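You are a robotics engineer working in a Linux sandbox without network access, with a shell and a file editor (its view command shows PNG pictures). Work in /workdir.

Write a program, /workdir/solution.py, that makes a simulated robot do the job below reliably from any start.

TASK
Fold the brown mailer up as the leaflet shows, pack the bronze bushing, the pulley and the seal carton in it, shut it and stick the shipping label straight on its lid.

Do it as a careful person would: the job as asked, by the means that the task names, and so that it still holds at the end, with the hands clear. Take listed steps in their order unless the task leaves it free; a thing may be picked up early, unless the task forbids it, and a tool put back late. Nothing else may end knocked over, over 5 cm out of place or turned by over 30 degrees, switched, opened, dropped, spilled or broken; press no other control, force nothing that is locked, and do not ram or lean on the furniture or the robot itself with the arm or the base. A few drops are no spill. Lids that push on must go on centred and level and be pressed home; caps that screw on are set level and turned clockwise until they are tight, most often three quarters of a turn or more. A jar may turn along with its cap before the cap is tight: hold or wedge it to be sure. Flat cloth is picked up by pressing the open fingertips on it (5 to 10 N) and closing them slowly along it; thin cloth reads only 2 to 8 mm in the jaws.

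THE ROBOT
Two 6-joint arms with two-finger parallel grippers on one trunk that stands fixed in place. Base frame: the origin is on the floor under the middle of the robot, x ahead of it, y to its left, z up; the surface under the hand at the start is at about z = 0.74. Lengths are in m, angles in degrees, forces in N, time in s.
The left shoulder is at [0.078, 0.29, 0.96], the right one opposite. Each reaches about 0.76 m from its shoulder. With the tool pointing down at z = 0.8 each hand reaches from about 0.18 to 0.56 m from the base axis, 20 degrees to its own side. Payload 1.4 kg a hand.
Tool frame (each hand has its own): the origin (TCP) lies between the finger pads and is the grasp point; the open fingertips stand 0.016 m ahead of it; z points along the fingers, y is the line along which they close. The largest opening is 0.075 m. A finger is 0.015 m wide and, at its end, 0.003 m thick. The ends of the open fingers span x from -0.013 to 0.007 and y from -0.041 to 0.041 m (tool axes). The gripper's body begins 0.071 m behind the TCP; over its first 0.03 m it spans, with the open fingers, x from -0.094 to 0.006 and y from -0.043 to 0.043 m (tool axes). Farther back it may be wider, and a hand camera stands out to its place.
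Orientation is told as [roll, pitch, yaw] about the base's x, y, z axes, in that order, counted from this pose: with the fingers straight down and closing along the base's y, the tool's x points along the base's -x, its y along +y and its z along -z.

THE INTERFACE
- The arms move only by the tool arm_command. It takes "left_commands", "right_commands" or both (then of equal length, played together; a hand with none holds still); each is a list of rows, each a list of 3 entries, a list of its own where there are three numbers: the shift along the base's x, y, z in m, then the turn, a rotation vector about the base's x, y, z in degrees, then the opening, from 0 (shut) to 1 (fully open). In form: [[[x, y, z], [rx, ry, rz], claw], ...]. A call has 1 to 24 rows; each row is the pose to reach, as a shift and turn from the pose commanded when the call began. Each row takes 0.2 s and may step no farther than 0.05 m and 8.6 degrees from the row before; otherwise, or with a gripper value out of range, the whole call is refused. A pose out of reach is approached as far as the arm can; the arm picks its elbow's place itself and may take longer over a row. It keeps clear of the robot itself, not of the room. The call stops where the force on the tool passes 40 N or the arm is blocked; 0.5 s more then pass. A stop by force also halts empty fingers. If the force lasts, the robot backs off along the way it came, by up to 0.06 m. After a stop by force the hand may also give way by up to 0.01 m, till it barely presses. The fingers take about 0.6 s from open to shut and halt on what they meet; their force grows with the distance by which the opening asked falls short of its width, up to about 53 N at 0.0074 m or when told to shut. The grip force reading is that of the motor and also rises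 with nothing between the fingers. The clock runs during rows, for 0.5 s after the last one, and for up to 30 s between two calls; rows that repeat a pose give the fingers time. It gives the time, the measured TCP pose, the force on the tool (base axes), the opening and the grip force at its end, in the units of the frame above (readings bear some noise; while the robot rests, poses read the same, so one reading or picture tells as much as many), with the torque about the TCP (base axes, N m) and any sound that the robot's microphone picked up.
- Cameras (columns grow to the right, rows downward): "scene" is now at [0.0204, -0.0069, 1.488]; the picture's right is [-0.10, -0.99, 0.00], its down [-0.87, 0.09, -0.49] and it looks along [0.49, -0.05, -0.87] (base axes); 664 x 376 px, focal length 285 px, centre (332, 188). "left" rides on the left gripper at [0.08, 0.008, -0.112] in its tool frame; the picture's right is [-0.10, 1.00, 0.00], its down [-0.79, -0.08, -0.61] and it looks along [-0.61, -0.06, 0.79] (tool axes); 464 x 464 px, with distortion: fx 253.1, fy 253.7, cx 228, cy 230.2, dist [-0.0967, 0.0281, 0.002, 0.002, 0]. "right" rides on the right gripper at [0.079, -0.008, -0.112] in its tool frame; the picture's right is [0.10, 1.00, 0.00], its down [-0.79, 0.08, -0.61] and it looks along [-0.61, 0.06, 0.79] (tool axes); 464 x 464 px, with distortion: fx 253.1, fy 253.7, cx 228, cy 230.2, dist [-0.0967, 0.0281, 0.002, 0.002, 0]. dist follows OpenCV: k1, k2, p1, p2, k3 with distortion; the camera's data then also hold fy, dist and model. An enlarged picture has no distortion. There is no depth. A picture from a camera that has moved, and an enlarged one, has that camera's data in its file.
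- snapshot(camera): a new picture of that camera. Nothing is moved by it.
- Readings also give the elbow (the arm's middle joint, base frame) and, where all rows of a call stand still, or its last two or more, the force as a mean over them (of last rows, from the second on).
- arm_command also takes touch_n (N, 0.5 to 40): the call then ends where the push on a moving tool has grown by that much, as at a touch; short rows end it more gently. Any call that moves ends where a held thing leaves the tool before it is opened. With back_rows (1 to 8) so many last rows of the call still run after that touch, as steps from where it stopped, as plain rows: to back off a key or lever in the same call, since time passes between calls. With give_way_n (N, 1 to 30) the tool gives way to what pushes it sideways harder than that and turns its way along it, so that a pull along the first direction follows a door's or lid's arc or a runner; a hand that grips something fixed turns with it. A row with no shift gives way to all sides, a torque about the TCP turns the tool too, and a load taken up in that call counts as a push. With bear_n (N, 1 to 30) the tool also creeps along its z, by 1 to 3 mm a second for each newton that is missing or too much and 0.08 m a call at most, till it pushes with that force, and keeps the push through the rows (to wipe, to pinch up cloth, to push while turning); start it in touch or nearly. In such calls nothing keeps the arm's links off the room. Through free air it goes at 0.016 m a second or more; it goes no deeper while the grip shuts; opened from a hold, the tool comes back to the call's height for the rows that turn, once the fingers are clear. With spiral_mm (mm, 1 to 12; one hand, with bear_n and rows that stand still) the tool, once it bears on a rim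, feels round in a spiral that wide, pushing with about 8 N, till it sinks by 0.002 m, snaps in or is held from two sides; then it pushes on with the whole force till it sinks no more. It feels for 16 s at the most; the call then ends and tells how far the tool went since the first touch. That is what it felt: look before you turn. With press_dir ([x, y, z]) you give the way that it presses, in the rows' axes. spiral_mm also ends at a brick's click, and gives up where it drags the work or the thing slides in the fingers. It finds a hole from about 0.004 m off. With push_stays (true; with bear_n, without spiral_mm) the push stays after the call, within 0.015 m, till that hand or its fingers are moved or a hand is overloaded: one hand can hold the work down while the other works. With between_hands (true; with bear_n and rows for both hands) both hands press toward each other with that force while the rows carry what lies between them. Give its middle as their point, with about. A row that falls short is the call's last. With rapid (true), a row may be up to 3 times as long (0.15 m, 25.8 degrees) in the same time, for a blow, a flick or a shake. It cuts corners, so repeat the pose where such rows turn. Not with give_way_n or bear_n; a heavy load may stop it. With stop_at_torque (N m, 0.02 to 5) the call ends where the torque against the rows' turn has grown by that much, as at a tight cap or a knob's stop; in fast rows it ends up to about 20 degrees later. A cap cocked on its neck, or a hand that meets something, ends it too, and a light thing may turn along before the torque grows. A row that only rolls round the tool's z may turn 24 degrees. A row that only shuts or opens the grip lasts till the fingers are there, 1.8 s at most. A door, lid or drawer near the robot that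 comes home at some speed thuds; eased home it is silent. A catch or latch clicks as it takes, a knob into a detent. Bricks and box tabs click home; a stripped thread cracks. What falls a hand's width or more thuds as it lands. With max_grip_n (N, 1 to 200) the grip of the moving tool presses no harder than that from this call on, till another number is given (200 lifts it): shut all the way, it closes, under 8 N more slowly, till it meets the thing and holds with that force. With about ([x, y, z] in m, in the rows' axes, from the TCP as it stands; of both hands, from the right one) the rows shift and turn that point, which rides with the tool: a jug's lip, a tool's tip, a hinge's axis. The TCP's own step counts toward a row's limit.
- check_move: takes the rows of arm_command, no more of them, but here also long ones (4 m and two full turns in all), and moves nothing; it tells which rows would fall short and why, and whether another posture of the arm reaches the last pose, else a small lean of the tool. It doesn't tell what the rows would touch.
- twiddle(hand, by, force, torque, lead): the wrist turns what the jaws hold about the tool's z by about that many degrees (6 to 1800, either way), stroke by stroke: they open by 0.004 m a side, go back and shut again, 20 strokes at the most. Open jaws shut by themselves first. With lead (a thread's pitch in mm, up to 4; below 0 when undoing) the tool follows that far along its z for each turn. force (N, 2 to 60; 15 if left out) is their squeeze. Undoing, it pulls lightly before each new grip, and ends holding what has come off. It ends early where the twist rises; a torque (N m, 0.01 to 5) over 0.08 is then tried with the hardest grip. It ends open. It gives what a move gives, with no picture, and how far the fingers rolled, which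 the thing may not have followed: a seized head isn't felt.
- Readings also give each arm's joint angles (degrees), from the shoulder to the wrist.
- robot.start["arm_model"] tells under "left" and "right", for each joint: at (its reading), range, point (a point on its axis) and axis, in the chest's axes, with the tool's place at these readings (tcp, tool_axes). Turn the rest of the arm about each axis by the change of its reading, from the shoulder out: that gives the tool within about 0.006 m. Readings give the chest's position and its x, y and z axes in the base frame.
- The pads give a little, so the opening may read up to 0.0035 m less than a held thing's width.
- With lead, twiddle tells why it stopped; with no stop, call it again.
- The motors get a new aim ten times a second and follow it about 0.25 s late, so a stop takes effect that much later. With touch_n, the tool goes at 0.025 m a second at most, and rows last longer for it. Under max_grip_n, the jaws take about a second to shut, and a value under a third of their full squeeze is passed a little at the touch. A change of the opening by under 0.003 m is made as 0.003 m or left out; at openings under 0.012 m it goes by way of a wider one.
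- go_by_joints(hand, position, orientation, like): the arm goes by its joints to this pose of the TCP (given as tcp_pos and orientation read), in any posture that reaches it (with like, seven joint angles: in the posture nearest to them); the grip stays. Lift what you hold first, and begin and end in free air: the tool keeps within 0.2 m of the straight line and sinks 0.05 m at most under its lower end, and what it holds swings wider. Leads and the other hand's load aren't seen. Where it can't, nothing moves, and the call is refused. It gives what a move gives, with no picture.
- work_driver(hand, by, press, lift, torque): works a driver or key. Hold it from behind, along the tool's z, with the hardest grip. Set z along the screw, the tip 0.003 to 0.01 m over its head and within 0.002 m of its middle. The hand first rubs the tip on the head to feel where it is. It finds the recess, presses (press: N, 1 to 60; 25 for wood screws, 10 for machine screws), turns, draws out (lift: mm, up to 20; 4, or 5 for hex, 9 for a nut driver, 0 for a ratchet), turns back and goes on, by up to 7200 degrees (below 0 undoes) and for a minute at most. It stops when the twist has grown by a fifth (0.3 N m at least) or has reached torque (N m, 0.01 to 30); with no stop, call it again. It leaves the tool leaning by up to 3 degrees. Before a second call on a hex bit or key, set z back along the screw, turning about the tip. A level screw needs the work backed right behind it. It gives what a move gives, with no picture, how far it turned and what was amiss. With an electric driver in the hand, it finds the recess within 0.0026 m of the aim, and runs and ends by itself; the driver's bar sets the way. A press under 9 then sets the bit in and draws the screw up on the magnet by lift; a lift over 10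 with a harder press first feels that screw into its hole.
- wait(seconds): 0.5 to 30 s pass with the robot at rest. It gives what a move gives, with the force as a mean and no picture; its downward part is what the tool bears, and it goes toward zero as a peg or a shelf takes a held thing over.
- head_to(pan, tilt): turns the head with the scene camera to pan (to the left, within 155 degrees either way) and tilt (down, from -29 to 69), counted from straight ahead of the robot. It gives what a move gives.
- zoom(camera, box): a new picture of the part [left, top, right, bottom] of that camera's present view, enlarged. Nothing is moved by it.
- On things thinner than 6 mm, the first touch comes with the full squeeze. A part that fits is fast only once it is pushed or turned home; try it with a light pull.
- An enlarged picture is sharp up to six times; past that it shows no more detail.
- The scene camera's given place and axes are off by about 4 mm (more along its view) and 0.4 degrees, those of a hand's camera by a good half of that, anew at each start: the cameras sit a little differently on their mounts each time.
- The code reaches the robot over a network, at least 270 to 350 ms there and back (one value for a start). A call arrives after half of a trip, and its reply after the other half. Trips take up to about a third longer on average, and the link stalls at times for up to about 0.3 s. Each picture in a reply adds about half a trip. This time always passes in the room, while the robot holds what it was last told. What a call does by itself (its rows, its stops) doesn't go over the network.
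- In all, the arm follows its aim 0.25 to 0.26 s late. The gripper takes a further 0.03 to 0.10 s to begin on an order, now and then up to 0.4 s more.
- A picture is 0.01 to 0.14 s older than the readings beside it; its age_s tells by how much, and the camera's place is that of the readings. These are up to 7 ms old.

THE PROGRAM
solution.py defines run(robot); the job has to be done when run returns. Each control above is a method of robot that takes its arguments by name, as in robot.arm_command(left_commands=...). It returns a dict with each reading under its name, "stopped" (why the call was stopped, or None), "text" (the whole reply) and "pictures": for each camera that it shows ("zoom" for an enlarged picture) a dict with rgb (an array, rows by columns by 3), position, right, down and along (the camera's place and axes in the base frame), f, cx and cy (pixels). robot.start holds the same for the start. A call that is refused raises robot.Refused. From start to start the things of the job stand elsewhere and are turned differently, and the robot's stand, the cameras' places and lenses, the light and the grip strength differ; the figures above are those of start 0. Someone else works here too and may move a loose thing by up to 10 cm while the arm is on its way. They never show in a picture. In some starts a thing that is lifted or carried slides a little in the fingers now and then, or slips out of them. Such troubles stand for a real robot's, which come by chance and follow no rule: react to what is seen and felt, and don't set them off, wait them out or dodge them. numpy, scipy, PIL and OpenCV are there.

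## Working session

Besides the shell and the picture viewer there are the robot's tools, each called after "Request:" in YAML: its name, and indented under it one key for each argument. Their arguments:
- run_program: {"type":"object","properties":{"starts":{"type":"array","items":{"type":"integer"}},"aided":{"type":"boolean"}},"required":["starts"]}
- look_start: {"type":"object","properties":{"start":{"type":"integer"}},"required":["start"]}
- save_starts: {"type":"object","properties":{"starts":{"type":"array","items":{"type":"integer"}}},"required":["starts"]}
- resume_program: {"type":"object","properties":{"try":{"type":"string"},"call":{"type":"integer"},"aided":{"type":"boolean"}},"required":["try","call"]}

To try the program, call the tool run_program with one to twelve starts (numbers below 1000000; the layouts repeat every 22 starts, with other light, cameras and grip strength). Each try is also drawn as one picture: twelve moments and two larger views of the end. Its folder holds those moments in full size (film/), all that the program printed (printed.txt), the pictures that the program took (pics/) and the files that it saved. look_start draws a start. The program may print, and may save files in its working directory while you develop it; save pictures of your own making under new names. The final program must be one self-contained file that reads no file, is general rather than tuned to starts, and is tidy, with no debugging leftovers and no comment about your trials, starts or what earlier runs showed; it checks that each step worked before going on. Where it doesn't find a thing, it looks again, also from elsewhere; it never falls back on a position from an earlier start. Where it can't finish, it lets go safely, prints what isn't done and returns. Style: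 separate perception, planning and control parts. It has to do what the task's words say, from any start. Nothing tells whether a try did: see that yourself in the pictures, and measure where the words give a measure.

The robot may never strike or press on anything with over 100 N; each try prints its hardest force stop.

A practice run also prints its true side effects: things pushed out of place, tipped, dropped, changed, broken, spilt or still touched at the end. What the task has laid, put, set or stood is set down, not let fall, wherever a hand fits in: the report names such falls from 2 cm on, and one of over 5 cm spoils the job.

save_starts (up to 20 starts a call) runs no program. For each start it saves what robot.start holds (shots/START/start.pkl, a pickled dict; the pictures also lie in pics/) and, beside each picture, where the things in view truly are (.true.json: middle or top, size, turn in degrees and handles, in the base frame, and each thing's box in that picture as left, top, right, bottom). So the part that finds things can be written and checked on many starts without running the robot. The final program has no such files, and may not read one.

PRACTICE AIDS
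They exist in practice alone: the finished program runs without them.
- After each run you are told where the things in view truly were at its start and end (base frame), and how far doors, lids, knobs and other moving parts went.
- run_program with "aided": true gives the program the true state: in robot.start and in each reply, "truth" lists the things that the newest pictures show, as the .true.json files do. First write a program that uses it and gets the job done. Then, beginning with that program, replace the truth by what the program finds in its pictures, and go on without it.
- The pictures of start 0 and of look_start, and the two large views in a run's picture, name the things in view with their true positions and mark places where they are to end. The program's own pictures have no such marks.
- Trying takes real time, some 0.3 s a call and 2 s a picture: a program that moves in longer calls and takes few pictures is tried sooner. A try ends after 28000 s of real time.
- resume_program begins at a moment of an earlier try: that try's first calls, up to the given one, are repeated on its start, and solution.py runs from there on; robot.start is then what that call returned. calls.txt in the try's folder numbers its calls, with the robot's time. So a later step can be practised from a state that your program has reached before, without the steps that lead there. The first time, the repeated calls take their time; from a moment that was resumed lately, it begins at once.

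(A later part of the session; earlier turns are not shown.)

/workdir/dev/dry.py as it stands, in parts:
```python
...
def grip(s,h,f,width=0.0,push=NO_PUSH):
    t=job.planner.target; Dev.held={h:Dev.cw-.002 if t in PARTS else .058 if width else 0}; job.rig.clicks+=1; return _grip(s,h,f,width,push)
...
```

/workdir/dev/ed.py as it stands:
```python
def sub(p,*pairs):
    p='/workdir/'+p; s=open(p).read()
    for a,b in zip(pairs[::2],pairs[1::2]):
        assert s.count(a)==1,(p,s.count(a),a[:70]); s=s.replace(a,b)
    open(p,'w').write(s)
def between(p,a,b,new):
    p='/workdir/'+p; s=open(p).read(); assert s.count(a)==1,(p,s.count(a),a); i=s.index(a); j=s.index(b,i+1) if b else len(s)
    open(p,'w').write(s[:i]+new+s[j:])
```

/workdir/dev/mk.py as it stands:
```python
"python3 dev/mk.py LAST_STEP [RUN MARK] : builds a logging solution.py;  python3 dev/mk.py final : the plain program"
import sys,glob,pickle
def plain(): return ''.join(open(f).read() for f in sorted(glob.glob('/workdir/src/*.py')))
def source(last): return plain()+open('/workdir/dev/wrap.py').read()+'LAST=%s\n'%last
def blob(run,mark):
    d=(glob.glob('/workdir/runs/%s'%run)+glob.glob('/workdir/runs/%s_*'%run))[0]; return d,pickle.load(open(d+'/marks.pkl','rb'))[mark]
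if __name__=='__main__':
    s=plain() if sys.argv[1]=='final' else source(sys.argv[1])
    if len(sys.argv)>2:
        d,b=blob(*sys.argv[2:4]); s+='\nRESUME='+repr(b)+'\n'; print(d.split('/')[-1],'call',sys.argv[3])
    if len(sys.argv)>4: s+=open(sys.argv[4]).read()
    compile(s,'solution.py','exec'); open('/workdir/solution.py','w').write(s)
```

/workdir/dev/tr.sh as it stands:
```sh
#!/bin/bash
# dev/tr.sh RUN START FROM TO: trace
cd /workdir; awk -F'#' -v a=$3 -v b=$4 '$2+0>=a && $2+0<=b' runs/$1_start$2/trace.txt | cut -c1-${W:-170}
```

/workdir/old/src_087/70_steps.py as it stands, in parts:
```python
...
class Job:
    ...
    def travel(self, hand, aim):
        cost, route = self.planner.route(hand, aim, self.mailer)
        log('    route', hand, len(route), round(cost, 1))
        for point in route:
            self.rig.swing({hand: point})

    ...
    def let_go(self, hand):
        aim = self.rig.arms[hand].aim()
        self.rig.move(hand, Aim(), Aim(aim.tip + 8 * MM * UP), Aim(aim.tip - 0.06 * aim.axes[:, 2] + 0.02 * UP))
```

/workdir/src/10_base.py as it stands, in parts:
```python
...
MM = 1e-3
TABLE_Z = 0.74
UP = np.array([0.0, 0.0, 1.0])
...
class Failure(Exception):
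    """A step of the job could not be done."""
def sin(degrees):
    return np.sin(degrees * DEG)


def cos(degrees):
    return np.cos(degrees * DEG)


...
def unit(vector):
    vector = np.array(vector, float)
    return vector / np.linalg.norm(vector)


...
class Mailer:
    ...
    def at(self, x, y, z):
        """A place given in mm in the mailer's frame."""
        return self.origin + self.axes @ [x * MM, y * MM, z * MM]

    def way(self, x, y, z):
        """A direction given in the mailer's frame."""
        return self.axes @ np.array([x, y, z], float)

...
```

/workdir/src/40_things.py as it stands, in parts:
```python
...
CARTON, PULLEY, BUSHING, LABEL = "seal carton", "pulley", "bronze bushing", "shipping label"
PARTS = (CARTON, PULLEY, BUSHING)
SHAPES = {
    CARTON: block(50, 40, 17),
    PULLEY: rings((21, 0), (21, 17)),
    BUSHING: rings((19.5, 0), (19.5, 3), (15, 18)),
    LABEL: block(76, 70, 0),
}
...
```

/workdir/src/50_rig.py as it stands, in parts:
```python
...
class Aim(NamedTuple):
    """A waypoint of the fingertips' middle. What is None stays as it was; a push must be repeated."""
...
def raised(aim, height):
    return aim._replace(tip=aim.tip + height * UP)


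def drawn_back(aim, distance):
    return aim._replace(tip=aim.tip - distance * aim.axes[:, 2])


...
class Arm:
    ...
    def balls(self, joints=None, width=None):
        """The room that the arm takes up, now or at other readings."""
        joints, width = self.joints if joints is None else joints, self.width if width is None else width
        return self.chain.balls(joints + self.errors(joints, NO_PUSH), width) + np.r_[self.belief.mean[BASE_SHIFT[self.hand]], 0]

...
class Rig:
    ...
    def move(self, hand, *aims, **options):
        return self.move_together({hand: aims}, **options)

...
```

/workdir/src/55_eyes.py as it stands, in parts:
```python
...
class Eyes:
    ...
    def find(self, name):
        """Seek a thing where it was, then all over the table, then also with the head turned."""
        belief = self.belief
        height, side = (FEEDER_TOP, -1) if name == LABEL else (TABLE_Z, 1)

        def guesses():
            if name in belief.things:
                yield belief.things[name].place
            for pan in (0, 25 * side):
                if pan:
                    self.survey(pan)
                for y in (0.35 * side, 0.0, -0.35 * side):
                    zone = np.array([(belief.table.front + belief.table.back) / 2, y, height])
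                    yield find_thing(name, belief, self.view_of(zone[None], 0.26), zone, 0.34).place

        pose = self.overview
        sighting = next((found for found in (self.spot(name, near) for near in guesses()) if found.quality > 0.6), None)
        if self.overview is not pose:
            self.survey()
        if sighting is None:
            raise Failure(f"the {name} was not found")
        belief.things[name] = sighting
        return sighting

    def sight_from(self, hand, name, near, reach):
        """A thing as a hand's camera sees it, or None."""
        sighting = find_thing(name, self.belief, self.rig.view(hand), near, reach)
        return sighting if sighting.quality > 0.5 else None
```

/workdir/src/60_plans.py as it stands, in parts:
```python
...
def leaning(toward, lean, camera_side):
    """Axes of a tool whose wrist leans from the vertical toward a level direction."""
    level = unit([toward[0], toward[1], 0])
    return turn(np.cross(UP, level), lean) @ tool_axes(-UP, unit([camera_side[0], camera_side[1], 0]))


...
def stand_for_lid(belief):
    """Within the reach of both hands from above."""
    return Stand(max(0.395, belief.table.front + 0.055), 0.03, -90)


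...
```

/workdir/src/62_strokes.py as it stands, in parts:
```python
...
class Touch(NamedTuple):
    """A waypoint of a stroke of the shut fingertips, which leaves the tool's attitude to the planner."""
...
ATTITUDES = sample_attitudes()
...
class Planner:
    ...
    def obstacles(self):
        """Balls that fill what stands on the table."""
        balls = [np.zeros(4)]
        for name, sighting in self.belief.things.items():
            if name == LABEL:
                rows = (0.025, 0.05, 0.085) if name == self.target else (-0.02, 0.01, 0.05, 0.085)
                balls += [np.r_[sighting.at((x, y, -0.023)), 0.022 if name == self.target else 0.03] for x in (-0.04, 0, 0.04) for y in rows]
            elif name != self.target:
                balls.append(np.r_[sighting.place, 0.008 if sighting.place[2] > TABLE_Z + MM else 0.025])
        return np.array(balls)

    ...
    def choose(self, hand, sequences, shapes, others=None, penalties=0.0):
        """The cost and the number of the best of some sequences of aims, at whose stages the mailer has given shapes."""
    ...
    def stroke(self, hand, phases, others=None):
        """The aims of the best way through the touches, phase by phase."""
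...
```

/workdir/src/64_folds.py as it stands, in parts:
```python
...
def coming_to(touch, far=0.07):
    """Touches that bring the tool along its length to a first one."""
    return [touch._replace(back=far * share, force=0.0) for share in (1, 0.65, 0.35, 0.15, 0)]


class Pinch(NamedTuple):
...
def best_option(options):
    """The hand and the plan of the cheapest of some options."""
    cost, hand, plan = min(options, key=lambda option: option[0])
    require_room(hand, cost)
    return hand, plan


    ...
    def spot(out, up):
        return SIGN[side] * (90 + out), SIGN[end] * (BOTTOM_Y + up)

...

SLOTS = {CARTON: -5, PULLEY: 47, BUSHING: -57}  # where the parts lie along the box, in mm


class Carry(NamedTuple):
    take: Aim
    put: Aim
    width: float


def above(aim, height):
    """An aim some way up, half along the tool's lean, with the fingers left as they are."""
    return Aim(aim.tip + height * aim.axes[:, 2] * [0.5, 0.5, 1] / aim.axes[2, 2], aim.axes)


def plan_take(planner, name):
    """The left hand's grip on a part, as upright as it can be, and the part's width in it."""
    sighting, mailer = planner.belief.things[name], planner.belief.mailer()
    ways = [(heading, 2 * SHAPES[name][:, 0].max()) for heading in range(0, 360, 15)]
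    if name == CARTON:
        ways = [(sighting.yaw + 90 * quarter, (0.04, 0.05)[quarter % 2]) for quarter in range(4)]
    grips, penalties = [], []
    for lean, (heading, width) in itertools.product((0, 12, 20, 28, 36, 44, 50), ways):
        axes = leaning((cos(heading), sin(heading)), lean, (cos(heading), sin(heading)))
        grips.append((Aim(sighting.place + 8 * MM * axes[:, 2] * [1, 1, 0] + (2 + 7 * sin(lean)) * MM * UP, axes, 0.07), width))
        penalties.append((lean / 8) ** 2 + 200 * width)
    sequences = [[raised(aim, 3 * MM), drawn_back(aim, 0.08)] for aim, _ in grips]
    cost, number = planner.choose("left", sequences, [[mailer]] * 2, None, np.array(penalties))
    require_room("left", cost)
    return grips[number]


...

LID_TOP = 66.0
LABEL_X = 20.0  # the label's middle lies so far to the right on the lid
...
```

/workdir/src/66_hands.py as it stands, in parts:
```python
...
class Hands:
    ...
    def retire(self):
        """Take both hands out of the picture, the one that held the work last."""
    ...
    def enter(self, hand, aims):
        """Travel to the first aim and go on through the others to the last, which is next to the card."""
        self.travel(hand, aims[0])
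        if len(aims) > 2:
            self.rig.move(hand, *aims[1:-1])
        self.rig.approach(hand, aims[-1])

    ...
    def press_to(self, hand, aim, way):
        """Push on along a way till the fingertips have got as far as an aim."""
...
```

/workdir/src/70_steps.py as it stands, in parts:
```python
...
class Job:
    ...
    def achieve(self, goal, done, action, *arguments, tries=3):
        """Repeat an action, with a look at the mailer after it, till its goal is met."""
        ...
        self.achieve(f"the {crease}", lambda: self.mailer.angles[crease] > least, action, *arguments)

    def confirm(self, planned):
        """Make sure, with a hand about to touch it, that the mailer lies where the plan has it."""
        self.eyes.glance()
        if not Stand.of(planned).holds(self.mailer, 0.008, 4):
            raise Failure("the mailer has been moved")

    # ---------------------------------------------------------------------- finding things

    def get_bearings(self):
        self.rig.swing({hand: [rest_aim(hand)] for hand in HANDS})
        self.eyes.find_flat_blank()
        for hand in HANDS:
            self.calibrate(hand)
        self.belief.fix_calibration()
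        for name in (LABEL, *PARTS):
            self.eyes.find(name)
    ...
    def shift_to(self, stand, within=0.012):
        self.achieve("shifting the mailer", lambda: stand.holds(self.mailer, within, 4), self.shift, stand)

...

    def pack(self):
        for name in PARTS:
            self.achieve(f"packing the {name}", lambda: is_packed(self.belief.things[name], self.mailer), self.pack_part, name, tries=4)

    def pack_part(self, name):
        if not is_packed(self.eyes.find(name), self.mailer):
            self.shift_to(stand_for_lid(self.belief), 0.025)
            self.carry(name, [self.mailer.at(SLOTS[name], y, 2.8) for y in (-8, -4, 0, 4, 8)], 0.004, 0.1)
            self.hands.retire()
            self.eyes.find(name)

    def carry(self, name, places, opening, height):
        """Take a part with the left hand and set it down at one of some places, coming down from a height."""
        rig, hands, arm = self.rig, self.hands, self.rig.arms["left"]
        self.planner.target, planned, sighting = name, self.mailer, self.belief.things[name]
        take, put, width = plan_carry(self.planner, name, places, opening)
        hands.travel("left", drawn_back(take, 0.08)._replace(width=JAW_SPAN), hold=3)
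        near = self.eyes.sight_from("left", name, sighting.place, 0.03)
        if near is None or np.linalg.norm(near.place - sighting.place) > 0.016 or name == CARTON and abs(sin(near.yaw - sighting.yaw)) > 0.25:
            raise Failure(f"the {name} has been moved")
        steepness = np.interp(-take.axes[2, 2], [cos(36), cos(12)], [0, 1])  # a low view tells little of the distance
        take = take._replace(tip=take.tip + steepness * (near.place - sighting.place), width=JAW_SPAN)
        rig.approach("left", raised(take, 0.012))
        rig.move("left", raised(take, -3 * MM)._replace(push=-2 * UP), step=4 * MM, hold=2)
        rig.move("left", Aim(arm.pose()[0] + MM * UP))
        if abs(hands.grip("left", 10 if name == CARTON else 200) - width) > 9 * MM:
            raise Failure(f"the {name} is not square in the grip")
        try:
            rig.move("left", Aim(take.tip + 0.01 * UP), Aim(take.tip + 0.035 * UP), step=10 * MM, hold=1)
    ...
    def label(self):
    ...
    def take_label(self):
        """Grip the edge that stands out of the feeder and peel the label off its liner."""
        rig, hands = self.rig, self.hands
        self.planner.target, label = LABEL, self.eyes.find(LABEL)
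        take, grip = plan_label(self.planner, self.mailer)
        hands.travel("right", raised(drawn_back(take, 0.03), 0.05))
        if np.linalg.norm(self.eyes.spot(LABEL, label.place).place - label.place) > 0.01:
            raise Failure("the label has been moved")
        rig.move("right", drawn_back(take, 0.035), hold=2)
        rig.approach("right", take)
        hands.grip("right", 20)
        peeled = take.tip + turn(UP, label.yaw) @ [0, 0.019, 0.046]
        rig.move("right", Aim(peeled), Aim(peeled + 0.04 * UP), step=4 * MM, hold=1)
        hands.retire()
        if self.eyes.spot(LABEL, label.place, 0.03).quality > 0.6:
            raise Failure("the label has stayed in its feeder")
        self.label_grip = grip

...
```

View /workdir/tmp/a.png

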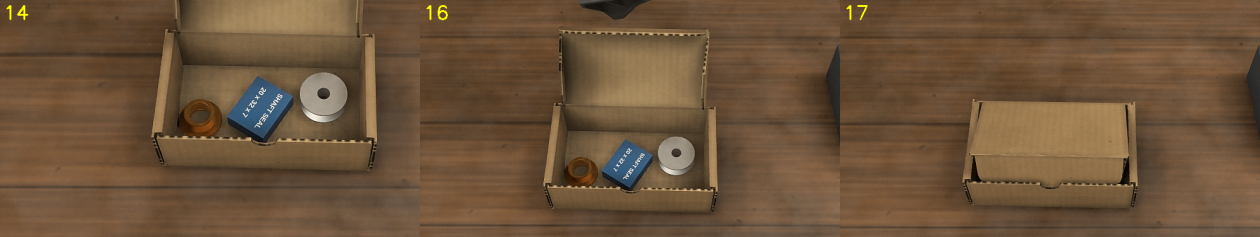

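```bash
cd /workdir && dev/tr.sh 092 8 639 648; dev/tr.sh 092 8 661 671;  dev/tr.sh 092 8 684 694; sed -n '/def settle/,/def resync/p' src/50_rig.py
```

```text
#639 l [-15 -25 109] lag[4 3 6] F[-1 -3 -2] w39  bw=89 fw=90 l=-29 rW=97 rT=82 tf=73
#641 l [-11 -22 84] lag[2 4 5] F[0 -0 1] w39  rI=98
#642 l [-7 -18 72] lag[-0 2 2] F[1 0 2] w39  rO=90
#643 l [-8 -16 73] lag[1 -0 2] F[-1 -1 1] w39  
#644 l [-6 -7 22] lag[3 1 3] F[0 -0 1] w39  
#645 l [-5 -5 15] lag[1 -1 -1] F[1 -1 4] w39  
#646 l [-5 -6 13] lag[2 -0 1] F[0 -1 1] w48 (385,30,-91) 
#647 l [-13 -20 112] lag[3 -2 2] F[-0 2 -3] w48 (384,30,-92) tf=69
#648 l [-470 -142 218] lag[1 1 3] F[-3 2 1] w0  
#661 l [40 -18 109] lag[7 3 6] F[-3 -2 -1] w42  
#663 l [45 -11 85] lag[2 3 4] F[0 0 0] w42  
#664 l [46 -6 73] lag[1 2 1] F[1 0 1] w42  
#665 l [47 -5 72] lag[0 1 2] F[0 -0 1] w42  
#666 l [46 -4 72] lag[1 0 2] F[-0 -0 1] w42  
#667 l [45 8 20] lag[2 4 4] F[-1 -3 1] w42  
#668 l [48 10 14] lag[-1 1 -0] F[1 -0 1] w42  
#669 l [50 14 16] lag[-3 -3 -2] F[0 -1 2] w51 (384,28,-92) 
#670 l [47 -13 115] lag[-1 -1 -1] F[-1 1 -1] w51 (382,29,-92) 
#671 l [-465 -147 218] lag[-1 -1 2] F[-2 2 1] w0  
#684 l [-569 -2 32] lag[-1 3 5] F[1 -1 -3] w38  
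#685 l [-51 -26 108] lag[4 2 4] F[-2 -2 -1] w38  
#687 l [-51 -23 83] lag[1 4 4] F[1 0 2] w38  
#688 l [-52 -20 68] lag[0 3 4] F[0 -0 0] w38  rfe=90
#689 l [-52 -17 69] lag[0 -0 3] F[1 -0 1] w38  
#690 l [-59 -10 28] lag[1 3 -6] F[1 -1 4] w38  
#691 l [-59 -9 27] lag[1 3 -15] F[1 -1 11] w38  
#692 l [-61 -7 28] lag[3 1 -16] F[-0 -3 14] w47 (383,28,-92) 
#693 l [-47 -21 111] lag[0 -3 1] F[0 0 -2] w47 (381,32,-91) l=-27
#694 l [-472 -139 219] lag[2 -1 1] F[-3 2 1] w0  
    def settle(self, *hands, within=1.2 * MM, tries=3):
        """Work hands that hang free closer to their aims."""
        for _ in range(tries):
            arms = [self.arms[hand] for hand in hands]
            rows = {arm.hand: [arm.correction()] for arm in arms if np.linalg.norm(arm.miss()[:2]) > within}
            if not rows:
                return
            self.play(rows, hold=1)

    def view(self, name, box=None):
        """A new picture of a camera, or of a part of its field."""
        if box is None:
            picture = self.robot.snapshot(camera=name)["pictures"][name]
        else:
            picture = self.robot.zoom(camera=name, box=[int(round(side)) for side in box])["pictures"]["zoom"]
        return View(name, picture, {hand: arm.joints for hand, arm in self.arms.items()},
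                    {hand: arm.width for hand, arm in self.arms.items()})

    def turn_head(self, pan, tilt):
        self.call("head_to", pan=pan, tilt=tilt)

    def wait(self, seconds):
        self.call("wait", seconds=seconds)

    def resync(self, hand):
```

```bash
cd /workdir && cat > tmp/e.py <<'EOF'
import sys; sys.path.insert(0,'dev')
from ed import *
between('src/64_folds.py','SLOTS = {','class Carry(','''CLEAR_X, CLEAR_Y = 71.0, -40.0  # the wings and the tuck flap come down beyond these lines


''')
between('src/64_folds.py','def plan_take(','LID_TOP = ','''def plan_take(planner, name, width, headings):
    """The cost of the left hand's best grip on a part, as upright as it can be, and that grip."""
    place, grips, leans = planner.belief.things[name].place, [], np.array([0, 12, 20, 28, 36, 44, 50])
    for lean, heading in itertools.product(leans, headings):
        axes = leaning((cos(heading), sin(heading)), lean, (cos(heading), sin(heading)))
        grips.append(Aim(place + 8 * MM * axes[:, 2] * [1, 1, 0] + (2 + 7 * sin(lean)) * MM * UP, axes, width + 0.025))
    cost, number = planner.choose("left", [[raised(aim, 3 * MM), drawn_back(aim, 0.08)] for aim in grips],
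                                  [[planner.belief.mailer()]] * 2, None, np.repeat(leans / 8, len(headings)) ** 2)
    return cost, grips[number]


def plan_put(planner, name, take, places, width):
    """The cost and the aim of setting a part down at one of some places: narrow way along the box, maybe tilted on its rim."""
    mailer = planner.belief.mailer()
    body = (planner.belief.things[name].at(SHAPES[name]) - take.tip) @ take.axes
    tilts = np.degrees(np.arccos(np.clip(ATTITUDES[:, 2] @ take.axes[2], -1, 1)))
    puts, penalties = [], []
    for place, number in itertools.product(places, np.flatnonzero(tilts < 28)):
        points = body @ ATTITUDES[number].T
        puts.append(Aim(place - np.r_[points[:, :2].mean(0), points[:, 2].min()], ATTITUDES[number], width))
        penalties.append((tilts[number] / 10) ** 2 + (max(np.ptp(points @ mailer.axes[:, 0]) - 0.042, 0) / (2 * MM)) ** 2)
    sequences = [[above(put, height)._replace(width=width) for height in (0.002, 0.04, 0.08)] for put in puts]
    cost, number = planner.choose("left", sequences, [[mailer]] * 3, None, np.array(penalties))
    return cost, puts[number]


def plan_carry(planner, name, places, opening):
    """How a part is taken and set down at one of some places."""
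    yaw, options = planner.belief.things[name].yaw, []
    ways = [(0.04, (yaw, yaw + 180)), (0.05, (yaw - 90, yaw + 90))] if name == CARTON else [(np.ptp(SHAPES[name][:, 0]), range(0, 360, 15))]
    for width, headings in ways:
        take_cost, take = plan_take(planner, name, width, headings)
        put_cost, put = plan_put(planner, name, take, places, width + opening)
        options.append((take_cost + put_cost, "left", Carry(take, put, width)))
    return best_option(options)[1]


def outline_in(mailer, name, sighting):
    """The upper outline of a part in the mailer's frame, in mm."""
    shape = SHAPES[name]
    return (sighting.at(shape[shape[:, 2] > 0.01]) - mailer.origin) @ mailer.axes / MM


def is_inside(mailer, sighting):
    return (np.abs((sighting.place - mailer.origin) @ mailer.axes)[:2] < [0.08, 0.045]).all()


def way_from_flaps(mailer, name, sighting):
    """How far a part in the box has to go, in mm of the box's frame, to be out of the way of the lid's flaps."""
    (left, front, _), (right, _, _) = (end(outline_in(mailer, name, sighting), axis=0) for end in (np.min, np.max))
    return np.array([max(-CLEAR_X - left, 0) + min(CLEAR_X - right, 0), max(CLEAR_Y - front, 0), 0])


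def slots_for(belief, name):
    """Places in the box for a part: the carton in the middle, the round ones half way between it and the wings."""
    mailer, x = belief.mailer(), -5.0
    if name != CARTON:
        sign = 1 if name == PULLEY else -1
        edge = (sign * outline_in(mailer, CARTON, belief.things[CARTON])[:, 0]).max()
        x = sign * min((edge + CLEAR_X) / 2, CLEAR_X - 5 - SHAPES[name][-1, 0] / MM)
    return [mailer.at(x, y, 2.8) for y in (-6, 0, 6, 12)]


def sliding_touches(mailer, sighting, way):
    """Entry and stroke of a fingertip that presses on a part in the box and draws it some way."""
    top = sighting.place + 0.017 * UP
    shift = mailer.way(*(way + 5 * unit(way))) * MM
    return [coming_to(Touch(top + 0.008 * UP, [mailer], -UP)), [Touch(top + share * shift, [mailer], -UP, 3.0) for share in (0, 0, 1)]]


''')
sub('src/62_strokes.py','''            elif name != self.target:
                balls.append(np.r_[sighting.place, 0.008 if sighting.place[2] > TABLE_Z + MM else 0.025])
''','''            elif name != self.target and is_inside(self.belief.mailer(), sighting):
                balls += [np.r_[point, 0.0] for point in sighting.at(SHAPES[name][::2] * [0.65, 0.65, 0] + 8 * MM * UP)]
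            elif name != self.target:
                balls.append(np.r_[sighting.place, 0.025])
''')
between('src/70_steps.py','    def pack(self):','    def carry(','''    def pack(self):
        for name in PARTS:
            self.achieve(f"packing the {name}", lambda: is_inside(self.mailer, self.belief.things[name]), self.pack_part, name, tries=4)
        for name in PARTS:
            self.eyes.find(name)
            self.achieve(f"getting the {name} off the wall", lambda: not self.way_from_flaps(name).any(), self.slide_part, name)

    def way_from_flaps(self, name):
        return way_from_flaps(self.mailer, name, self.belief.things[name])

    def pack_part(self, name):
        if not is_inside(self.mailer, self.eyes.find(name)):
            self.shift_to(stand_for_lid(self.belief), 0.025)
            self.carry(name, slots_for(self.belief, name), 0.004, 0.1)
            self.hands.retire()
            self.eyes.find(name)

    def slide_part(self, name):
        self.planner.target, way = name, self.way_from_flaps(name)
        hand = "right" if way[0] < 0 else "left"
        entry, draw = self.planner.stroke(hand, sliding_touches(self.mailer, self.belief.things[name], way))
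        self.hands.enter(hand, entry)
        self.rig.move(hand, *draw, step=3 * MM, hold=2)
        self.hands.let_go(hand)
        self.hands.retire()
        self.eyes.find(name)

''')
EOF
python3 tmp/e.py; python3 - <<'EOF'
import numpy as np
EOF
sed -i 's/SHAPES\[name\]\[::2\] \* \[0.65, 0.65, 0\]/SHAPES[name] * [0.65, 0.65, 0]/' src/62_strokes.py
TELL=0 python3 dev/dry.py 091_start8 629 6 "
_f=Eyes.find
def _c(s,n,*a):
    _cc(s,n,*a)
    if n==CARTON: B.things[n]=B.things[n]._replace(yaw=0)
_cc=Job.carry; Job.carry=_c"; grep -n "def way" -A3 src/10_base.py src/30*.py
```

```text
#629 == packing the parts (0 s)
#629 > packing the seal carton
  cost left 7 best_option<best_option
  carry lean 0 cost 7.3
  carry take lean 0 put tilt 27 z [0.01, 0.45, -0.89] x [0.0, -0.9, -0.5]
#644 > packing the pulley
  cost left 8 best_option<best_option
  carry lean 0 cost 8.2
  carry take lean 0 put tilt 27 z [0.01, 0.45, -0.89] x [0.3, -0.8, -0.4]
#659 > packing the bronze bushing
  cost left 6 best_option<best_option
  carry lean 0 cost 5.6
  carry take lean 0 put tilt 13 z [-0.04, 0.22, -0.97] x [-1.0, -0.0, 0.0]
ok 674 3 s
src/10_base.py:197:    def way(self, x, y, z):
src/10_base.py-198-        """A direction given in the mailer's frame."""
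src/10_base.py-199-        return self.axes @ np.array([x, y, z], float)
src/10_base.py-200-
```

```bash
cd /workdir && python3 - <<'EOF'
import sys; sys.path.insert(0,'dev')
from ed import *
sub('src/64_folds.py','CLEAR_X - 5 - SHAPES[name][-1, 0] / MM)','CLEAR_X - 5 - np.hypot(*SHAPES[name][-1, :2]) / MM)')
EOF
echo 'def experiment(job): job.pack()' > tmp/x.py; python3 dev/mk.py 8 092_start8 696 tmp/x.py
```

```text
092_start8 call 696
```

Request:
resume_program:
  try: "092_start8"
  call: 696
  aided: true

```text
start 8: the program ran to its end; ended at 1758 s after 104 calls; force stops 0; side effects: none; picture: runs/093_start8/film.png
truly, at the start (base frame, m): brown mailer middle [0.4, 0.042, 0.741], turned -87.0 degrees; bronze bushing middle [0.482, 0.263, 0.749], turned 91.0 degrees; brown mailer inside top [0.404, 0.042, 0.743], turned -87.0 degrees; pulley middle [0.33, 0.369, 0.748], turned -67.0 degrees; seal carton middle [0.436, 0.342, 0.748], turned 1.0 degrees; shipping label middle [0.414, -0.281, 0.815], turned -88.0 degrees; brown mailer left inner wall middle [0.388, 0.235, 0.741], turned to -0.0 degrees (shut 90.0, open 0.0); brown mailer left wall top middle [0.39, 0.201, 0.741], turned to -0.0 degrees (shut 90.0, open 0.0); brown mailer left front ear middle [0.312, 0.149, 0.741], turned to -0.0 degrees (shut 90.0, open 0.0); brown mailer left outer wall middle [0.392, 0.166, 0.741], turned to -0.0 degrees (shut 90.0, open 0.0); brown mailer right front ear middle [0.325, -0.076, 0.741], turned to -0.0 degrees (shut 90.0, open 0.0); brown mailer front wall middle [0.317, 0.037, 0.741], turned to 0.0 degrees (shut 90.0, open 0.0); brown mailer right outer wall middle [0.407, -0.083, 0.741], turned to -0.0 degrees (shut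 90.0, open 0.0); brown mailer left back ear middle [0.475, 0.159, 0.741], turned to 0.0 degrees (shut 90.0, open 0.0); brown mailer right wall top middle [0.409, -0.118, 0.741], turned to -0.0 degrees (shut 90.0, open 0.0); brown mailer right inner wall middle [0.411, -0.152, 0.741], turned to -0.0 degrees (shut 90.0, open 0.0)
truly, at the end (base frame, m): brown mailer middle [0.381, 0.032, 0.741], turned -91.0 degrees; bronze bushing middle [0.37, 0.096, 0.752], turned 169.0 degrees; brown mailer inside top [0.385, 0.032, 0.743], turned -91.0 degrees; pulley middle [0.394, -0.019, 0.751], turned 62.0 degrees; seal carton middle [0.381, 0.04, 0.751], turned 147.0 degrees; shipping label middle [0.414, -0.281, 0.815], turned -88.0 degrees; label feeder middle [0.461, -0.28, 0.777], turned -88.0 degrees; brown mailer left wall top middle [0.383, 0.122, 0.805], turned to 81.6 degrees (shut 90.0, open 0.0); brown mailer left outer wall middle [0.383, 0.125, 0.773], turned to 89.6 degrees (shut 90.0, open 0.0); brown mailer left lid wing middle [0.438, 0.11, 0.859], turned to 97.3 degrees (shut 90.0, open 0.0)
truly, parts that move: brown mailer left inner wall turns from 90 (shut) to 0 (open) degrees: -0 at the start, -0 to 98.4 on the way, 97.7 at the end; brown mailer left wall top turns from 90 (shut) to 0 (open) degrees: -0 at the start, -0 to 81.9 on the way, 81.6 at the end; brown mailer left front ear turns from 90 (shut) to 0 (open) degrees: -0 at the start, -0 to 89.5 on the way, 89.5 at the end; brown mailer left outer wall turns from 90 (shut) to 0 (open) degrees: -0 at the start, -0 to 89.7 on the way, 89.6 at the end; brown mailer right front ear turns from 90 (shut) to 0 (open) degrees: -0 at the start, -0 to -0 on the way, -0 at the end; brown mailer front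 wall turns from 90 (shut) to 0 (open) degrees: 0 at the start, 0 to 90.2 on the way, 89.4 at the end; brown mailer right outer wall turns from 90 (shut) to 0 (open) degrees: -0 at the start, -0 to 89.6 on the way, 89.6 at the end; brown mailer left back ear turns from 90 (shut) to 0 (open) degrees: 0 at the start, 0 to 0 on the way, 0 at the end
```

```bash
cd /workdir && cut -c1-200 runs/093_start8/log.txt | head -90
```

```text
#697 spot seal carton p0 (382,37,-33) q0.83 true (381,39,751,147) tilt 0
#698 spot pulley p1 (395,-21,-92) q0.93 true (394,-19,751,62) tilt 0
#699 spot bronze bushing p2 (376,92,-68) q0.70 true (375,95,752,167) tilt 0
#699 > getting the bronze bushing off the wall
  #709 spot bronze bushing p3 (373,93,-93) q0.57 true (371,95,752,168) tilt 0
  #711 spot bronze bushing p5 (375,94,-63) q0.57 true (371,95,752,168) tilt 0
  #713 spot bronze bushing p7 (375,94,-63) q0.57 true (371,95,752,168) tilt 0
  #715 spot bronze bushing p9 (229,-306,-39) q-0.96 true (371,95,752,168) tilt 0
  #719 spot bronze bushing p12 (375,91,-92) q0.55 true (371,95,752,168) tilt 0
  #721 spot bronze bushing p14 (374,91,-74) q0.55 true (371,95,752,168) tilt 0
  #723 spot bronze bushing p16 (131,-188,-84) q0.00 true (371,95,752,168) tilt 0
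!! Trouble with getting the bronze bushing off the wall: the bronze bushing was not found
#732 look p18 2s (381,32,-91) d(3,-3,-1) bw=90 fw=89 lfe=90 lI=98 lW=97 lO=90 lT=82 l=-27 rI=98 rW=97 rO=90 rT=82 tf=69 ERR lI-7 lT+7 rI-7 rT+7
#732 > getting the bronze bushing off the wall
  #742 spot bronze bushing p19 (372,94,-63) q0.51 true (370,96,752,169) tilt 0
  #744 spot bronze bushing p21 (374,95,-44) q0.52 true (370,96,752,169) tilt 0
  #746 spot bronze bushing p23 (374,95,-44) q0.53 true (370,96,752,169) tilt 0
  #748 spot bronze bushing p25 (365,-633,-66) q-0.71 true (370,96,752,169) tilt 0
  #752 spot bronze bushing p28 (373,92,-95) q0.49 true (370,96,752,169) tilt 0
  #754 spot bronze bushing p30 (373,92,-74) q0.49 true (370,96,752,169) tilt 0
  #756 spot bronze bushing p32 (129,-183,-60) q0.00 true (370,96,752,169) tilt 0
!! Trouble with getting the bronze bushing off the wall: the bronze bushing was not found
#765 look p34 2s (381,32,-91) d(3,-3,-1)  ERR lI-7 lT+7 rI-7 rT+7
#765 > getting the bronze bushing off the wall
  #777 spot bronze bushing p35 (372,94,-68) q0.52 true (370,96,752,169) tilt 0
  #779 spot bronze bushing p37 (374,95,-47) q0.53 true (370,96,752,169) tilt 0
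  #781 spot bronze bushing p39 (374,95,-47) q0.52 true (370,96,752,169) tilt 0
  #783 spot bronze bushing p41 (277,-515,-90) q-1.00 true (370,96,752,169) tilt 0
  #787 spot bronze bushing p44 (373,92,-60) q0.49 true (370,96,752,169) tilt 0
  #789 spot bronze bushing p46 (374,92,-57) q0.49 true (370,96,752,169) tilt 0
  #791 spot bronze bushing p48 (129,-183,-60) q0.00 true (370,96,752,169) tilt 0
!! Trouble with getting the bronze bushing off the wall: the bronze bushing was not found
#800 look p50 2s (381,32,-91) d(3,-3,-1)  ERR lI-7 lT+7 rI-7 rT+7
FAILED getting the bronze bushing off the wall did not come right
calls 800 real 109 s
```

```bash
cd /workdir && dev/tr.sh 093 8 699 708; python3 dev/mont.py 2 420 2,3 093_start8
```

```text
#701 l [-68 -16 96] lag[3 1 2] F[-1 1 1] w0 (381,32,-91) bw=90 fw=89 lfe=90 lI=98 lW=97 lO=90 lT=82 l=-27 rW=97 tf=69
#702 l [-64 -13 37] lag[2 3 1] F[0 -0 2] w0  rI=98 rT=82
#703 l [-62 -10 27] lag[2 1 1] F[-1 -0 2] w0  
#704 l [-62 -10 26] lag[2 1 2] F[1 -0 1] w0  
#705 l [-59 -9 25] lag[-1 -1 3] F[0 0 1] w0  
#706 l [-58 -12 18] lag[9 3 2] F[-4 -2 4] w0  rO=90
#707 l [-54 -12 89] lag[2 -2 0] F[1 1 -1] w0  
#708 l [-468 -136 219] lag[0 0 2] F[0 -1 -1] w0  
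/workdir/runs/093_start8 52
```

View /workdir/tmp/a.png

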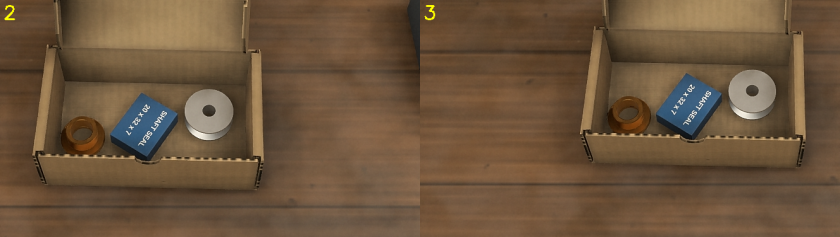

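```bash
cd /workdir && python3 - <<'EOF'
import sys; sys.path.insert(0,'dev')
from ed import *
sub('src/64_folds.py','for y in (-6, 0, 6, 12)]','for y in (0, 5, 10, 15)]','(way + 5 * unit(way))','(way + 8 * unit(way))')
sub('src/70_steps.py','''        self.rig.move(hand, *draw, step=3 * MM, hold=2)
''','''        self.rig.move(hand, *draw, step=3 * MM, hold=2)
        self.hands.press_to(hand, draw[-1], unit(self.mailer.way(*way)))
''')
sub('src/55_eyes.py','''                yield belief.things[name].place
''','''                yield belief.things[name].place, 0.4
''','''zone, 0.34).place
''','''zone, 0.34).place, 0.6
''','''next((found for found in (self.spot(name, near) for near in guesses()) if found.quality > 0.6), None)''','''next((found for near, least in guesses() if (found := self.spot(name, near)).quality > least), None)''')
EOF
python3 dev/mk.py 8 092_start8 696 tmp/x.py
```

```text
092_start8 call 696
```

Request:
resume_program:
  try: "092_start8"
  call: 696
  aided: true

```text
start 8: the program ran to its end; ended at 1795 s after 89 calls; force stops 0; side effects: none; picture: runs/094_start8/film.png
truly, at the start (base frame, m): brown mailer middle [0.4, 0.042, 0.741], turned -87.0 degrees; bronze bushing middle [0.482, 0.263, 0.749], turned 91.0 degrees; brown mailer inside top [0.404, 0.042, 0.743], turned -87.0 degrees; pulley middle [0.33, 0.369, 0.748], turned -67.0 degrees; seal carton middle [0.436, 0.342, 0.748], turned 1.0 degrees; shipping label middle [0.414, -0.281, 0.815], turned -88.0 degrees; brown mailer left inner wall middle [0.388, 0.235, 0.741], turned to -0.0 degrees (shut 90.0, open 0.0); brown mailer left wall top middle [0.39, 0.201, 0.741], turned to -0.0 degrees (shut 90.0, open 0.0); brown mailer left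 front ear middle [0.312, 0.149, 0.741], turned to -0.0 degrees (shut 90.0, open 0.0); brown mailer left outer wall middle [0.392, 0.166, 0.741], turned to -0.0 degrees (shut 90.0, open 0.0); brown mailer right front ear middle [0.325, -0.076, 0.741], turned to -0.0 degrees (shut 90.0, open 0.0); brown mailer front wall middle [0.317, 0.037, 0.741], turned to 0.0 degrees (shut 90.0, open 0.0); brown mailer right outer wall middle [0.407, -0.083, 0.741], turned to -0.0 degrees (shut 90.0, open 0.0); brown mailer left back ear middle [0.475, 0.159, 0.741], turned to 0.0 degrees (shut 90.0, open 0.0); brown mailer right wall top middle [0.409, -0.118, 0.741], turned to -0.0 degrees (shut 90.0, open 0.0); brown mailer right inner wall middle [0.411, -0.152, 0.741], turned to -0.0 degrees (shut 90.0, open 0.0)
truly, at the end (base frame, m): brown mailer middle [0.386, 0.031, 0.741], turned -91.0 degrees; shipping label middle [0.414, -0.281, 0.815], turned -88.0 degrees; label feeder middle [0.461, -0.28, 0.777], turned -88.0 degrees; brown mailer left wall top middle [0.387, 0.121, 0.805], turned to 81.6 degrees (shut 90.0, open 0.0); brown mailer left front ear middle [0.358, 0.121, 0.772], turned to 89.5 degrees (shut 90.0, open 0.0); brown mailer left outer wall middle [0.387, 0.124, 0.773], turned to 89.6 degrees (shut 90.0, open 0.0)
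truly, parts that move: brown mailer left inner wall turns from 90 (shut) to 0 (open) degrees: -0 at the start, -0 to 97.7 on the way, 97.7 at the end; brown mailer left wall top turns from 90 (shut) to 0 (open) degrees: -0 at the start, -0 to 81.6 on the way, 81.6 at the end; brown mailer left front ear turns from 90 (shut) to 0 (open) degrees: -0 at the start, -0 to 89.5 on the way, 89.5 at the end; brown mailer left outer wall turns from 90 (shut) to 0 (open) degrees: -0 at the start, -0 to 89.6 on the way, 89.6 at the end; brown mailer right front ear turns from 90 (shut) to 0 (open) degrees: -0 at the start, -0 to -0 on the way, -0 at the end; brown mailer front wall turns from 90 (shut) to 0 (open) degrees: 0 at the start, 0 to 89.5 on the way, 89.2 at the end; brown mailer right outer wall turns from 90 (shut) to 0 (open) degrees: -0 at the start, -0 to 89.6 on the way, 89.6 at the end; brown mailer left back ear turns from 90 (shut) to 0 (open) degrees: 0 at the start, 0 to 0 on the way, 0 at the end
```

```bash
cd /workdir && cut -c1-200 runs/094_start8/log.txt | head -70
```

```text
#697 spot seal carton p0 (382,37,-33) q0.82 true (381,39,751,147) tilt 0
#698 spot pulley p1 (395,-21,-92) q0.93 true (394,-19,751,62) tilt 0
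#699 spot bronze bushing p2 (376,92,-68) q0.70 true (375,95,752,167) tilt 0
#699 > getting the bronze bushing off the wall
  #711 spot bronze bushing p3 (372,82,-91) q0.52 true (370,85,752,170) tilt 0
#712 look p4 2s (381,32,-91) d(3,-3,-1) bw=90 fw=89 lfe=90 lI=98 lW=97 lO=90 lT=82 l=-27 rI=98 rW=97 rO=90 rT=82 tf=69 ERR lI-7 lT+7 rI-7 rT+7
#712 == shutting the lid (30 s)
#712 > the lid
  plan left z [0.34, 0.16, -0.93] x [-0.9, 0.1, -0.3] cost 1.1
  #714 glance p5 1s (381,32,-91) d(3,-3,-0)  
  #735 look p6 1s (386,31,-91) d(2,-3,-0) lW=93 l=89 rW=91 tf=91 ERR lI-7 lT+7 rI-7 rT+7 tf+8
  #748 look p7 1s (386,31,-91) d(2,-3,-0) l=92 tf=88 ERR lI-7 lT+7 rI-7 rT+7 tf+10
#749 look p8 1s (386,31,-91) d(2,-3,-0)  ERR lI-7 lT+7 rI-7 rT+7
#749 == sticking the label on (111 s)
#749 > taking the label
  #750 spot shipping label p9 (414,-285,-88) q0.99 true (414,-281,815,-88) tilt 0
  label (10, np.int64(52), 1) take lean 46 cost 1.0
  #752 spot shipping label p10 (466,-329,120) q-0.85 true (414,-281,815,-88) tilt 0
!! Trouble with taking the label: the label has been moved
#761 look p11 1s (386,31,-91) d(2,-3,-0)  ERR lI-7 lT+7 rI-7 rT+7
#761 > taking the label
  #762 spot shipping label p12 (414,-285,-88) q0.99 true (414,-281,815,-88) tilt 0
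  label (0, np.int64(52), 1) take lean 45 cost 1.0
  #765 spot shipping label p13 (438,-277,140) q-0.57 true (414,-281,815,-88) tilt 0
!! Trouble with taking the label: the label has been moved
#773 look p14 1s (386,31,-91) d(2,-3,-0)  ERR lI-7 lT+7 rI-7 rT+7
#773 > taking the label
  #774 spot shipping label p15 (414,-286,-88) q0.99 true (414,-281,815,-88) tilt 0
  label (10, np.int64(52), 1) take lean 46 cost 1.0
  #776 spot shipping label p16 (482,-326,39) q-0.84 true (414,-281,815,-88) tilt 0
!! Trouble with taking the label: the label has been moved
#785 look p17 1s (386,31,-91) d(2,-3,-0)  ERR lI-7 lT+7 rI-7 rT+7
FAILED taking the label did not come right
calls 785 real 156 s
```

```bash
cd /workdir && python3 - <<'EOF'
import sys; sys.path.insert(0,'dev')
from ed import *
sub('src/70_steps.py','''        hands.travel("right", raised(drawn_back(take, 0.03), 0.05))
        if np.linalg.norm(self.eyes.spot(LABEL, label.place).place - label.place) > 0.01:
            raise Failure("the label has been moved")
''','''        hands.travel("right", raised(drawn_back(take, 0.04), 0.03), hold=3)
        self.confirm_thing("right", LABEL)
''',
'''        near = self.eyes.sight_from("left", name, sighting.place, 0.03)
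        if near is None or np.linalg.norm(near.place - sighting.place) > 0.016 or name == CARTON and abs(sin(near.yaw - sighting.yaw)) > 0.25:
            raise Failure(f"the {name} has been moved")
''','''        near = self.confirm_thing("left", name)
''',
'''    # ---------------------------------------------------------------------- finding things
''','''    def confirm_thing(self, hand, name):
        """Make sure, with the camera of the hand that is about to take it, that a thing lies where it was seen."""
        seen = self.belief.things[name]
        near = self.eyes.sight_from(hand, name, seen.place, 0.03)
        if near is None or np.linalg.norm(near.place - seen.place) > 0.016 or name == CARTON and abs(sin(near.yaw - seen.yaw)) > 0.25:
            raise Failure(f"the {name} has been moved")
        return near

    # ---------------------------------------------------------------------- finding things
''')
EOF
python3 dev/mk.py 8 094_start8 749
```

```text
094_start8 call 749
```

Request:
resume_program:
  try: "094_start8"
  call: 749
  aided: true

```text
start 8: the program ran to its end; ended at 1844 s after 54 calls; force stops 0; side effects: none; picture: runs/095_start8/film.png
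truly, at the start (base frame, m): brown mailer middle [0.4, 0.042, 0.741], turned -87.0 degrees; bronze bushing middle [0.482, 0.263, 0.749], turned 91.0 degrees; brown mailer inside top [0.404, 0.042, 0.743], turned -87.0 degrees; pulley middle [0.33, 0.369, 0.748], turned -67.0 degrees; seal carton middle [0.436, 0.342, 0.748], turned 1.0 degrees; shipping label middle [0.414, -0.281, 0.815], turned -88.0 degrees; brown mailer left inner wall middle [0.388, 0.235, 0.741], turned to -0.0 degrees (shut 90.0, open 0.0); brown mailer left wall top middle [0.39, 0.201, 0.741], turned to -0.0 degrees (shut 90.0, open 0.0); brown mailer left front ear middle [0.312, 0.149, 0.741], turned to -0.0 degrees (shut 90.0, open 0.0); brown mailer left outer wall middle [0.392, 0.166, 0.741], turned to -0.0 degrees (shut 90.0, open 0.0); brown mailer right front ear middle [0.325, -0.076, 0.741], turned to -0.0 degrees (shut 90.0, open 0.0); brown mailer front wall middle [0.317, 0.037, 0.741], turned to 0.0 degrees (shut 90.0, open 0.0); brown mailer right outer wall middle [0.407, -0.083, 0.741], turned to -0.0 degrees (shut 90.0, open 0.0); brown mailer left back ear middle [0.475, 0.159, 0.741], turned to 0.0 degrees (shut 90.0, open 0.0); brown mailer right wall top middle [0.409, -0.118, 0.741], turned to -0.0 degrees (shut 90.0, open 0.0); brown mailer right inner wall middle [0.411, -0.152, 0.741], turned to -0.0 degrees (shut 90.0, open 0.0)
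truly, at the end (base frame, m): brown mailer middle [0.384, 0.03, 0.741], turned -91.0 degrees; shipping label middle [0.39, 0.014, 0.804], turned -68.0 degrees; label feeder middle [0.409, -0.291, 0.777], turned -80.0 degrees; brown mailer left wall top middle [0.386, 0.12, 0.805], turned to 81.6 degrees (shut 90.0, open 0.0); brown mailer left outer wall middle [0.386, 0.123, 0.773], turned to 89.6 degrees (shut 90.0, open 0.0)
truly, parts that move: brown mailer left inner wall turns from 90 (shut) to 0 (open) degrees: -0 at the start, -0 to 97.7 on the way, 97.7 at the end; brown mailer left wall top turns from 90 (shut) to 0 (open) degrees: -0 at the start, -0 to 81.6 on the way, 81.6 at the end; brown mailer left front ear turns from 90 (shut) to 0 (open) degrees: -0 at the start, -0 to 89.5 on the way, 89.5 at the end; brown mailer left outer wall turns from 90 (shut) to 0 (open) degrees: -0 at the start, -0 to 89.6 on the way, 89.6 at the end; brown mailer right front ear turns from 90 (shut) to 0 (open) degrees: -0 at the start, -0 to 89.5 on the way, 89.5 at the end; brown mailer front wall turns from 90 (shut) to 0 (open) degrees: 0 at the start, 0 to 89.5 on the way, 89.3 at the end; brown mailer right outer wall turns from 90 (shut) to 0 (open) degrees: -0 at the start, -0 to 89.6 on the way, 89.6 at the end; brown mailer left back ear turns from 90 (shut) to 0 (open) degrees: 0 at the start, 0 to 0 on the way, 0 at the end
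```

```bash
cd /workdir && cut -c1-200 runs/095_start8/log.txt | head -70; dev/tr.sh 095 8 749 900
```

```text
#749 == sticking the label on (0 s)
#749 > taking the label
  #750 spot shipping label p0 (414,-285,-88) q0.99 true (414,-281,815,-88) tilt 0
  label (10, np.int64(52), 1) take lean 46 cost 1.0
  #753 hand shipping label p1 (411,-286,92) q0.96 true (414,-281,815,-88) tilt 0
  #762 spot shipping label p2 (383,-281,-166) q-0.59 true (273,-518,939,160) tilt 57
#763 look p3 2s (386,31,-91) d(2,-3,-0) bw=91 fw=89 lfe=90 lW=93 lO=90 lT=82 l=92 rI=98 rW=91 rO=90 rT=82 tf=88 ERR lT+7 rI-7 rT+7
#765 glance p4 1s (386,31,-91) d(1,-3,-0)  
#782 glance p5 1s (384,30,-91) d(2,-3,0)  
#802 look p6 1s (384,30,-91) d(2,-3,-0) lI=98 rfe=90 ERR lI-7 lT+7 rI-7 rT+7
#803 spot shipping label p7 (390,11,-68) q1.00 true (390,14,804,-68) tilt 3
FAILED the label is not straight on the lid
calls 803 real 210 s
#752 r [316 -22 125] lag[-7 4 7] F[-0 2 -1] w30 (386,31,-91) bw=91 fw=89 lfe=90 lW=93 lO=90 lT=82 l=92 rI=98 rW=91 rO=90 rT=82 tf=88
#754 r [316 -20 91] lag[-7 6 8] F[-0 -2 2] w30  
#755 r [317 -5 79] lag[-5 4 6] F[0 -2 0] w30  
#756 r [318 7 70] lag[-4 3 5] F[-0 -3 2] w30  
#757 r [316 12 73] lag[-1 -2 2] F[-0 -2 2] w30  
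#758 r [316 14 78] lag[-2 -4 -3] F[-1 -6 6] w0  
#759 r [319 -10 106] lag[-6 39 55] F[0 2 -15] w0  
#761 r [538 -122 213] lag[-8 4 7] F[-1 -3 -1] w0  
#764 r [25 -15 141] lag[-5 5 10] F[3 -2 1] w0  rfe=90
#766 r [28 -14 117] lag[-8 5 7] F[1 -0 1] w0  
#767 r [25 -14 105] lag[-5 4 5] F[-1 -0 1] w0  
#768 r [22 -11 105] lag[-2 1 4] F[2 -0 1] w0  
#769 r [19 -8 108] lag[1 -2 1] F[-1 1 1] w0  
#770 r [27 -13 96] lag[-7 3 5] F[2 -0 1] w0  
#771 r [27 -17 85] lag[-7 2 2] F[-0 1 1] w0  
#772 r [28 -18 77] lag[-8 -2 -4] F[1 2 5] w0  
#773 l [-0 18 133] lag[-1 4 3] F[-2 -5 -1] w0  
#774 l [0 19 73] lag[-1 5 -0] F[1 0 4] w0  
#775 l [-0 19 73] lag[-1 5 -7] F[1 1 13] w0  
#776 r [28 -17 78] lag[-8 -3 -2] F[-2 4 -4] w0  
#777 r [30 -20 76] lag[-10 1 1] F[-3 0 -1] w12 (384,30,-91) 
#778 r [55 -54 106] lag[-5 4 6] F[-4 0 -1] w12  lI=98
#779 l [0 21 134] lag[-1 1 2] F[1 2 -1] w0  
#780 l [-469 -137 220] lag[-1 0 1] F[-2 2 1] w0  
#781 r [536 -123 212] lag[-5 6 8] F[0 -0 -2] w0  
#783 l [22 -11 131] lag[-3 8 5] F[-2 -4 -1] w0  
#784 l [24 -6 76] lag[-1 7 2] F[1 0 2] w0  
#785 l [25 -4 73] lag[-2 5 5] F[0 -1 -3] w0  
#786 l [49 20 75] lag[-3 3 3] F[-3 -4 -2] w0  
#787 l [49 19 76] lag[-2 3 2] F[-1 -2 -2] w0  
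#788 l [44 -2 75] lag[2 1 3] F[4 4 0] w0  
#789 l [44 -2 75] lag[3 1 4] F[1 1 -1] w0  
#790 l [45 -25 76] lag[2 1 3] F[4 5 -0] w0  
#791 l [44 -26 75] lag[3 2 3] F[-0 1 -2] w0  
#792 l [20 -27 75] lag[3 3 3] F[4 3 0] w0  
#793 l [21 -27 74] lag[2 2 4] F[-0 -0 -2] w0  
#794 l [-3 -28 76] lag[2 3 3] F[3 3 -1] w0  
#795 l [-2 -26 75] lag[1 2 4] F[1 -0 -1] w0  
#796 l [-4 -1 76] lag[2 0 2] F[-4 -4 0] w0  
#797 l [-3 -2 75] lag[2 0 4] F[-0 0 -1] w0  
#798 l [-2 22 75] lag[0 1 3] F[-3 -4 -0] w0  
#799 l [-2 21 74] lag[1 2 4] F[-1 -1 -2] w0  
#800 l [-4 20 145] lag[-1 -1 3] F[2 -0 -2] w0  
#801 l [-473 -137 218] lag[2 2 2] F[-2 1 1] w0  
```

```bash
cd /workdir && python3 dev/mont.py 4 330 0,1,2,7 095_start8; ls old/exps | tail -20; ls runs/084_start5 runs/095_start8; grep -n "feeder\|label" runs/084_start5/log.txt | head -30
```

```text
/workdir/runs/095_start8 9
e25.py
e26.py
e27.py
e28.py
e29.py
e3.py
e30.py
e31.py
e32.py
e33.py
e34.py
e35.py
e36.py
e37.py
e4.py
e5.py
e6.py
e7.py
e8.py
e9.py
runs/084_start5:
calls.txt
film
film.png
log.txt
marks.pkl
pics
printed.txt
solution.py
views.pkl

runs/095_start8:
calls.txt
film
film.png
log.txt
marks.pkl
pics
printed.txt
solution.py
trace.txt
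views.pkl
```

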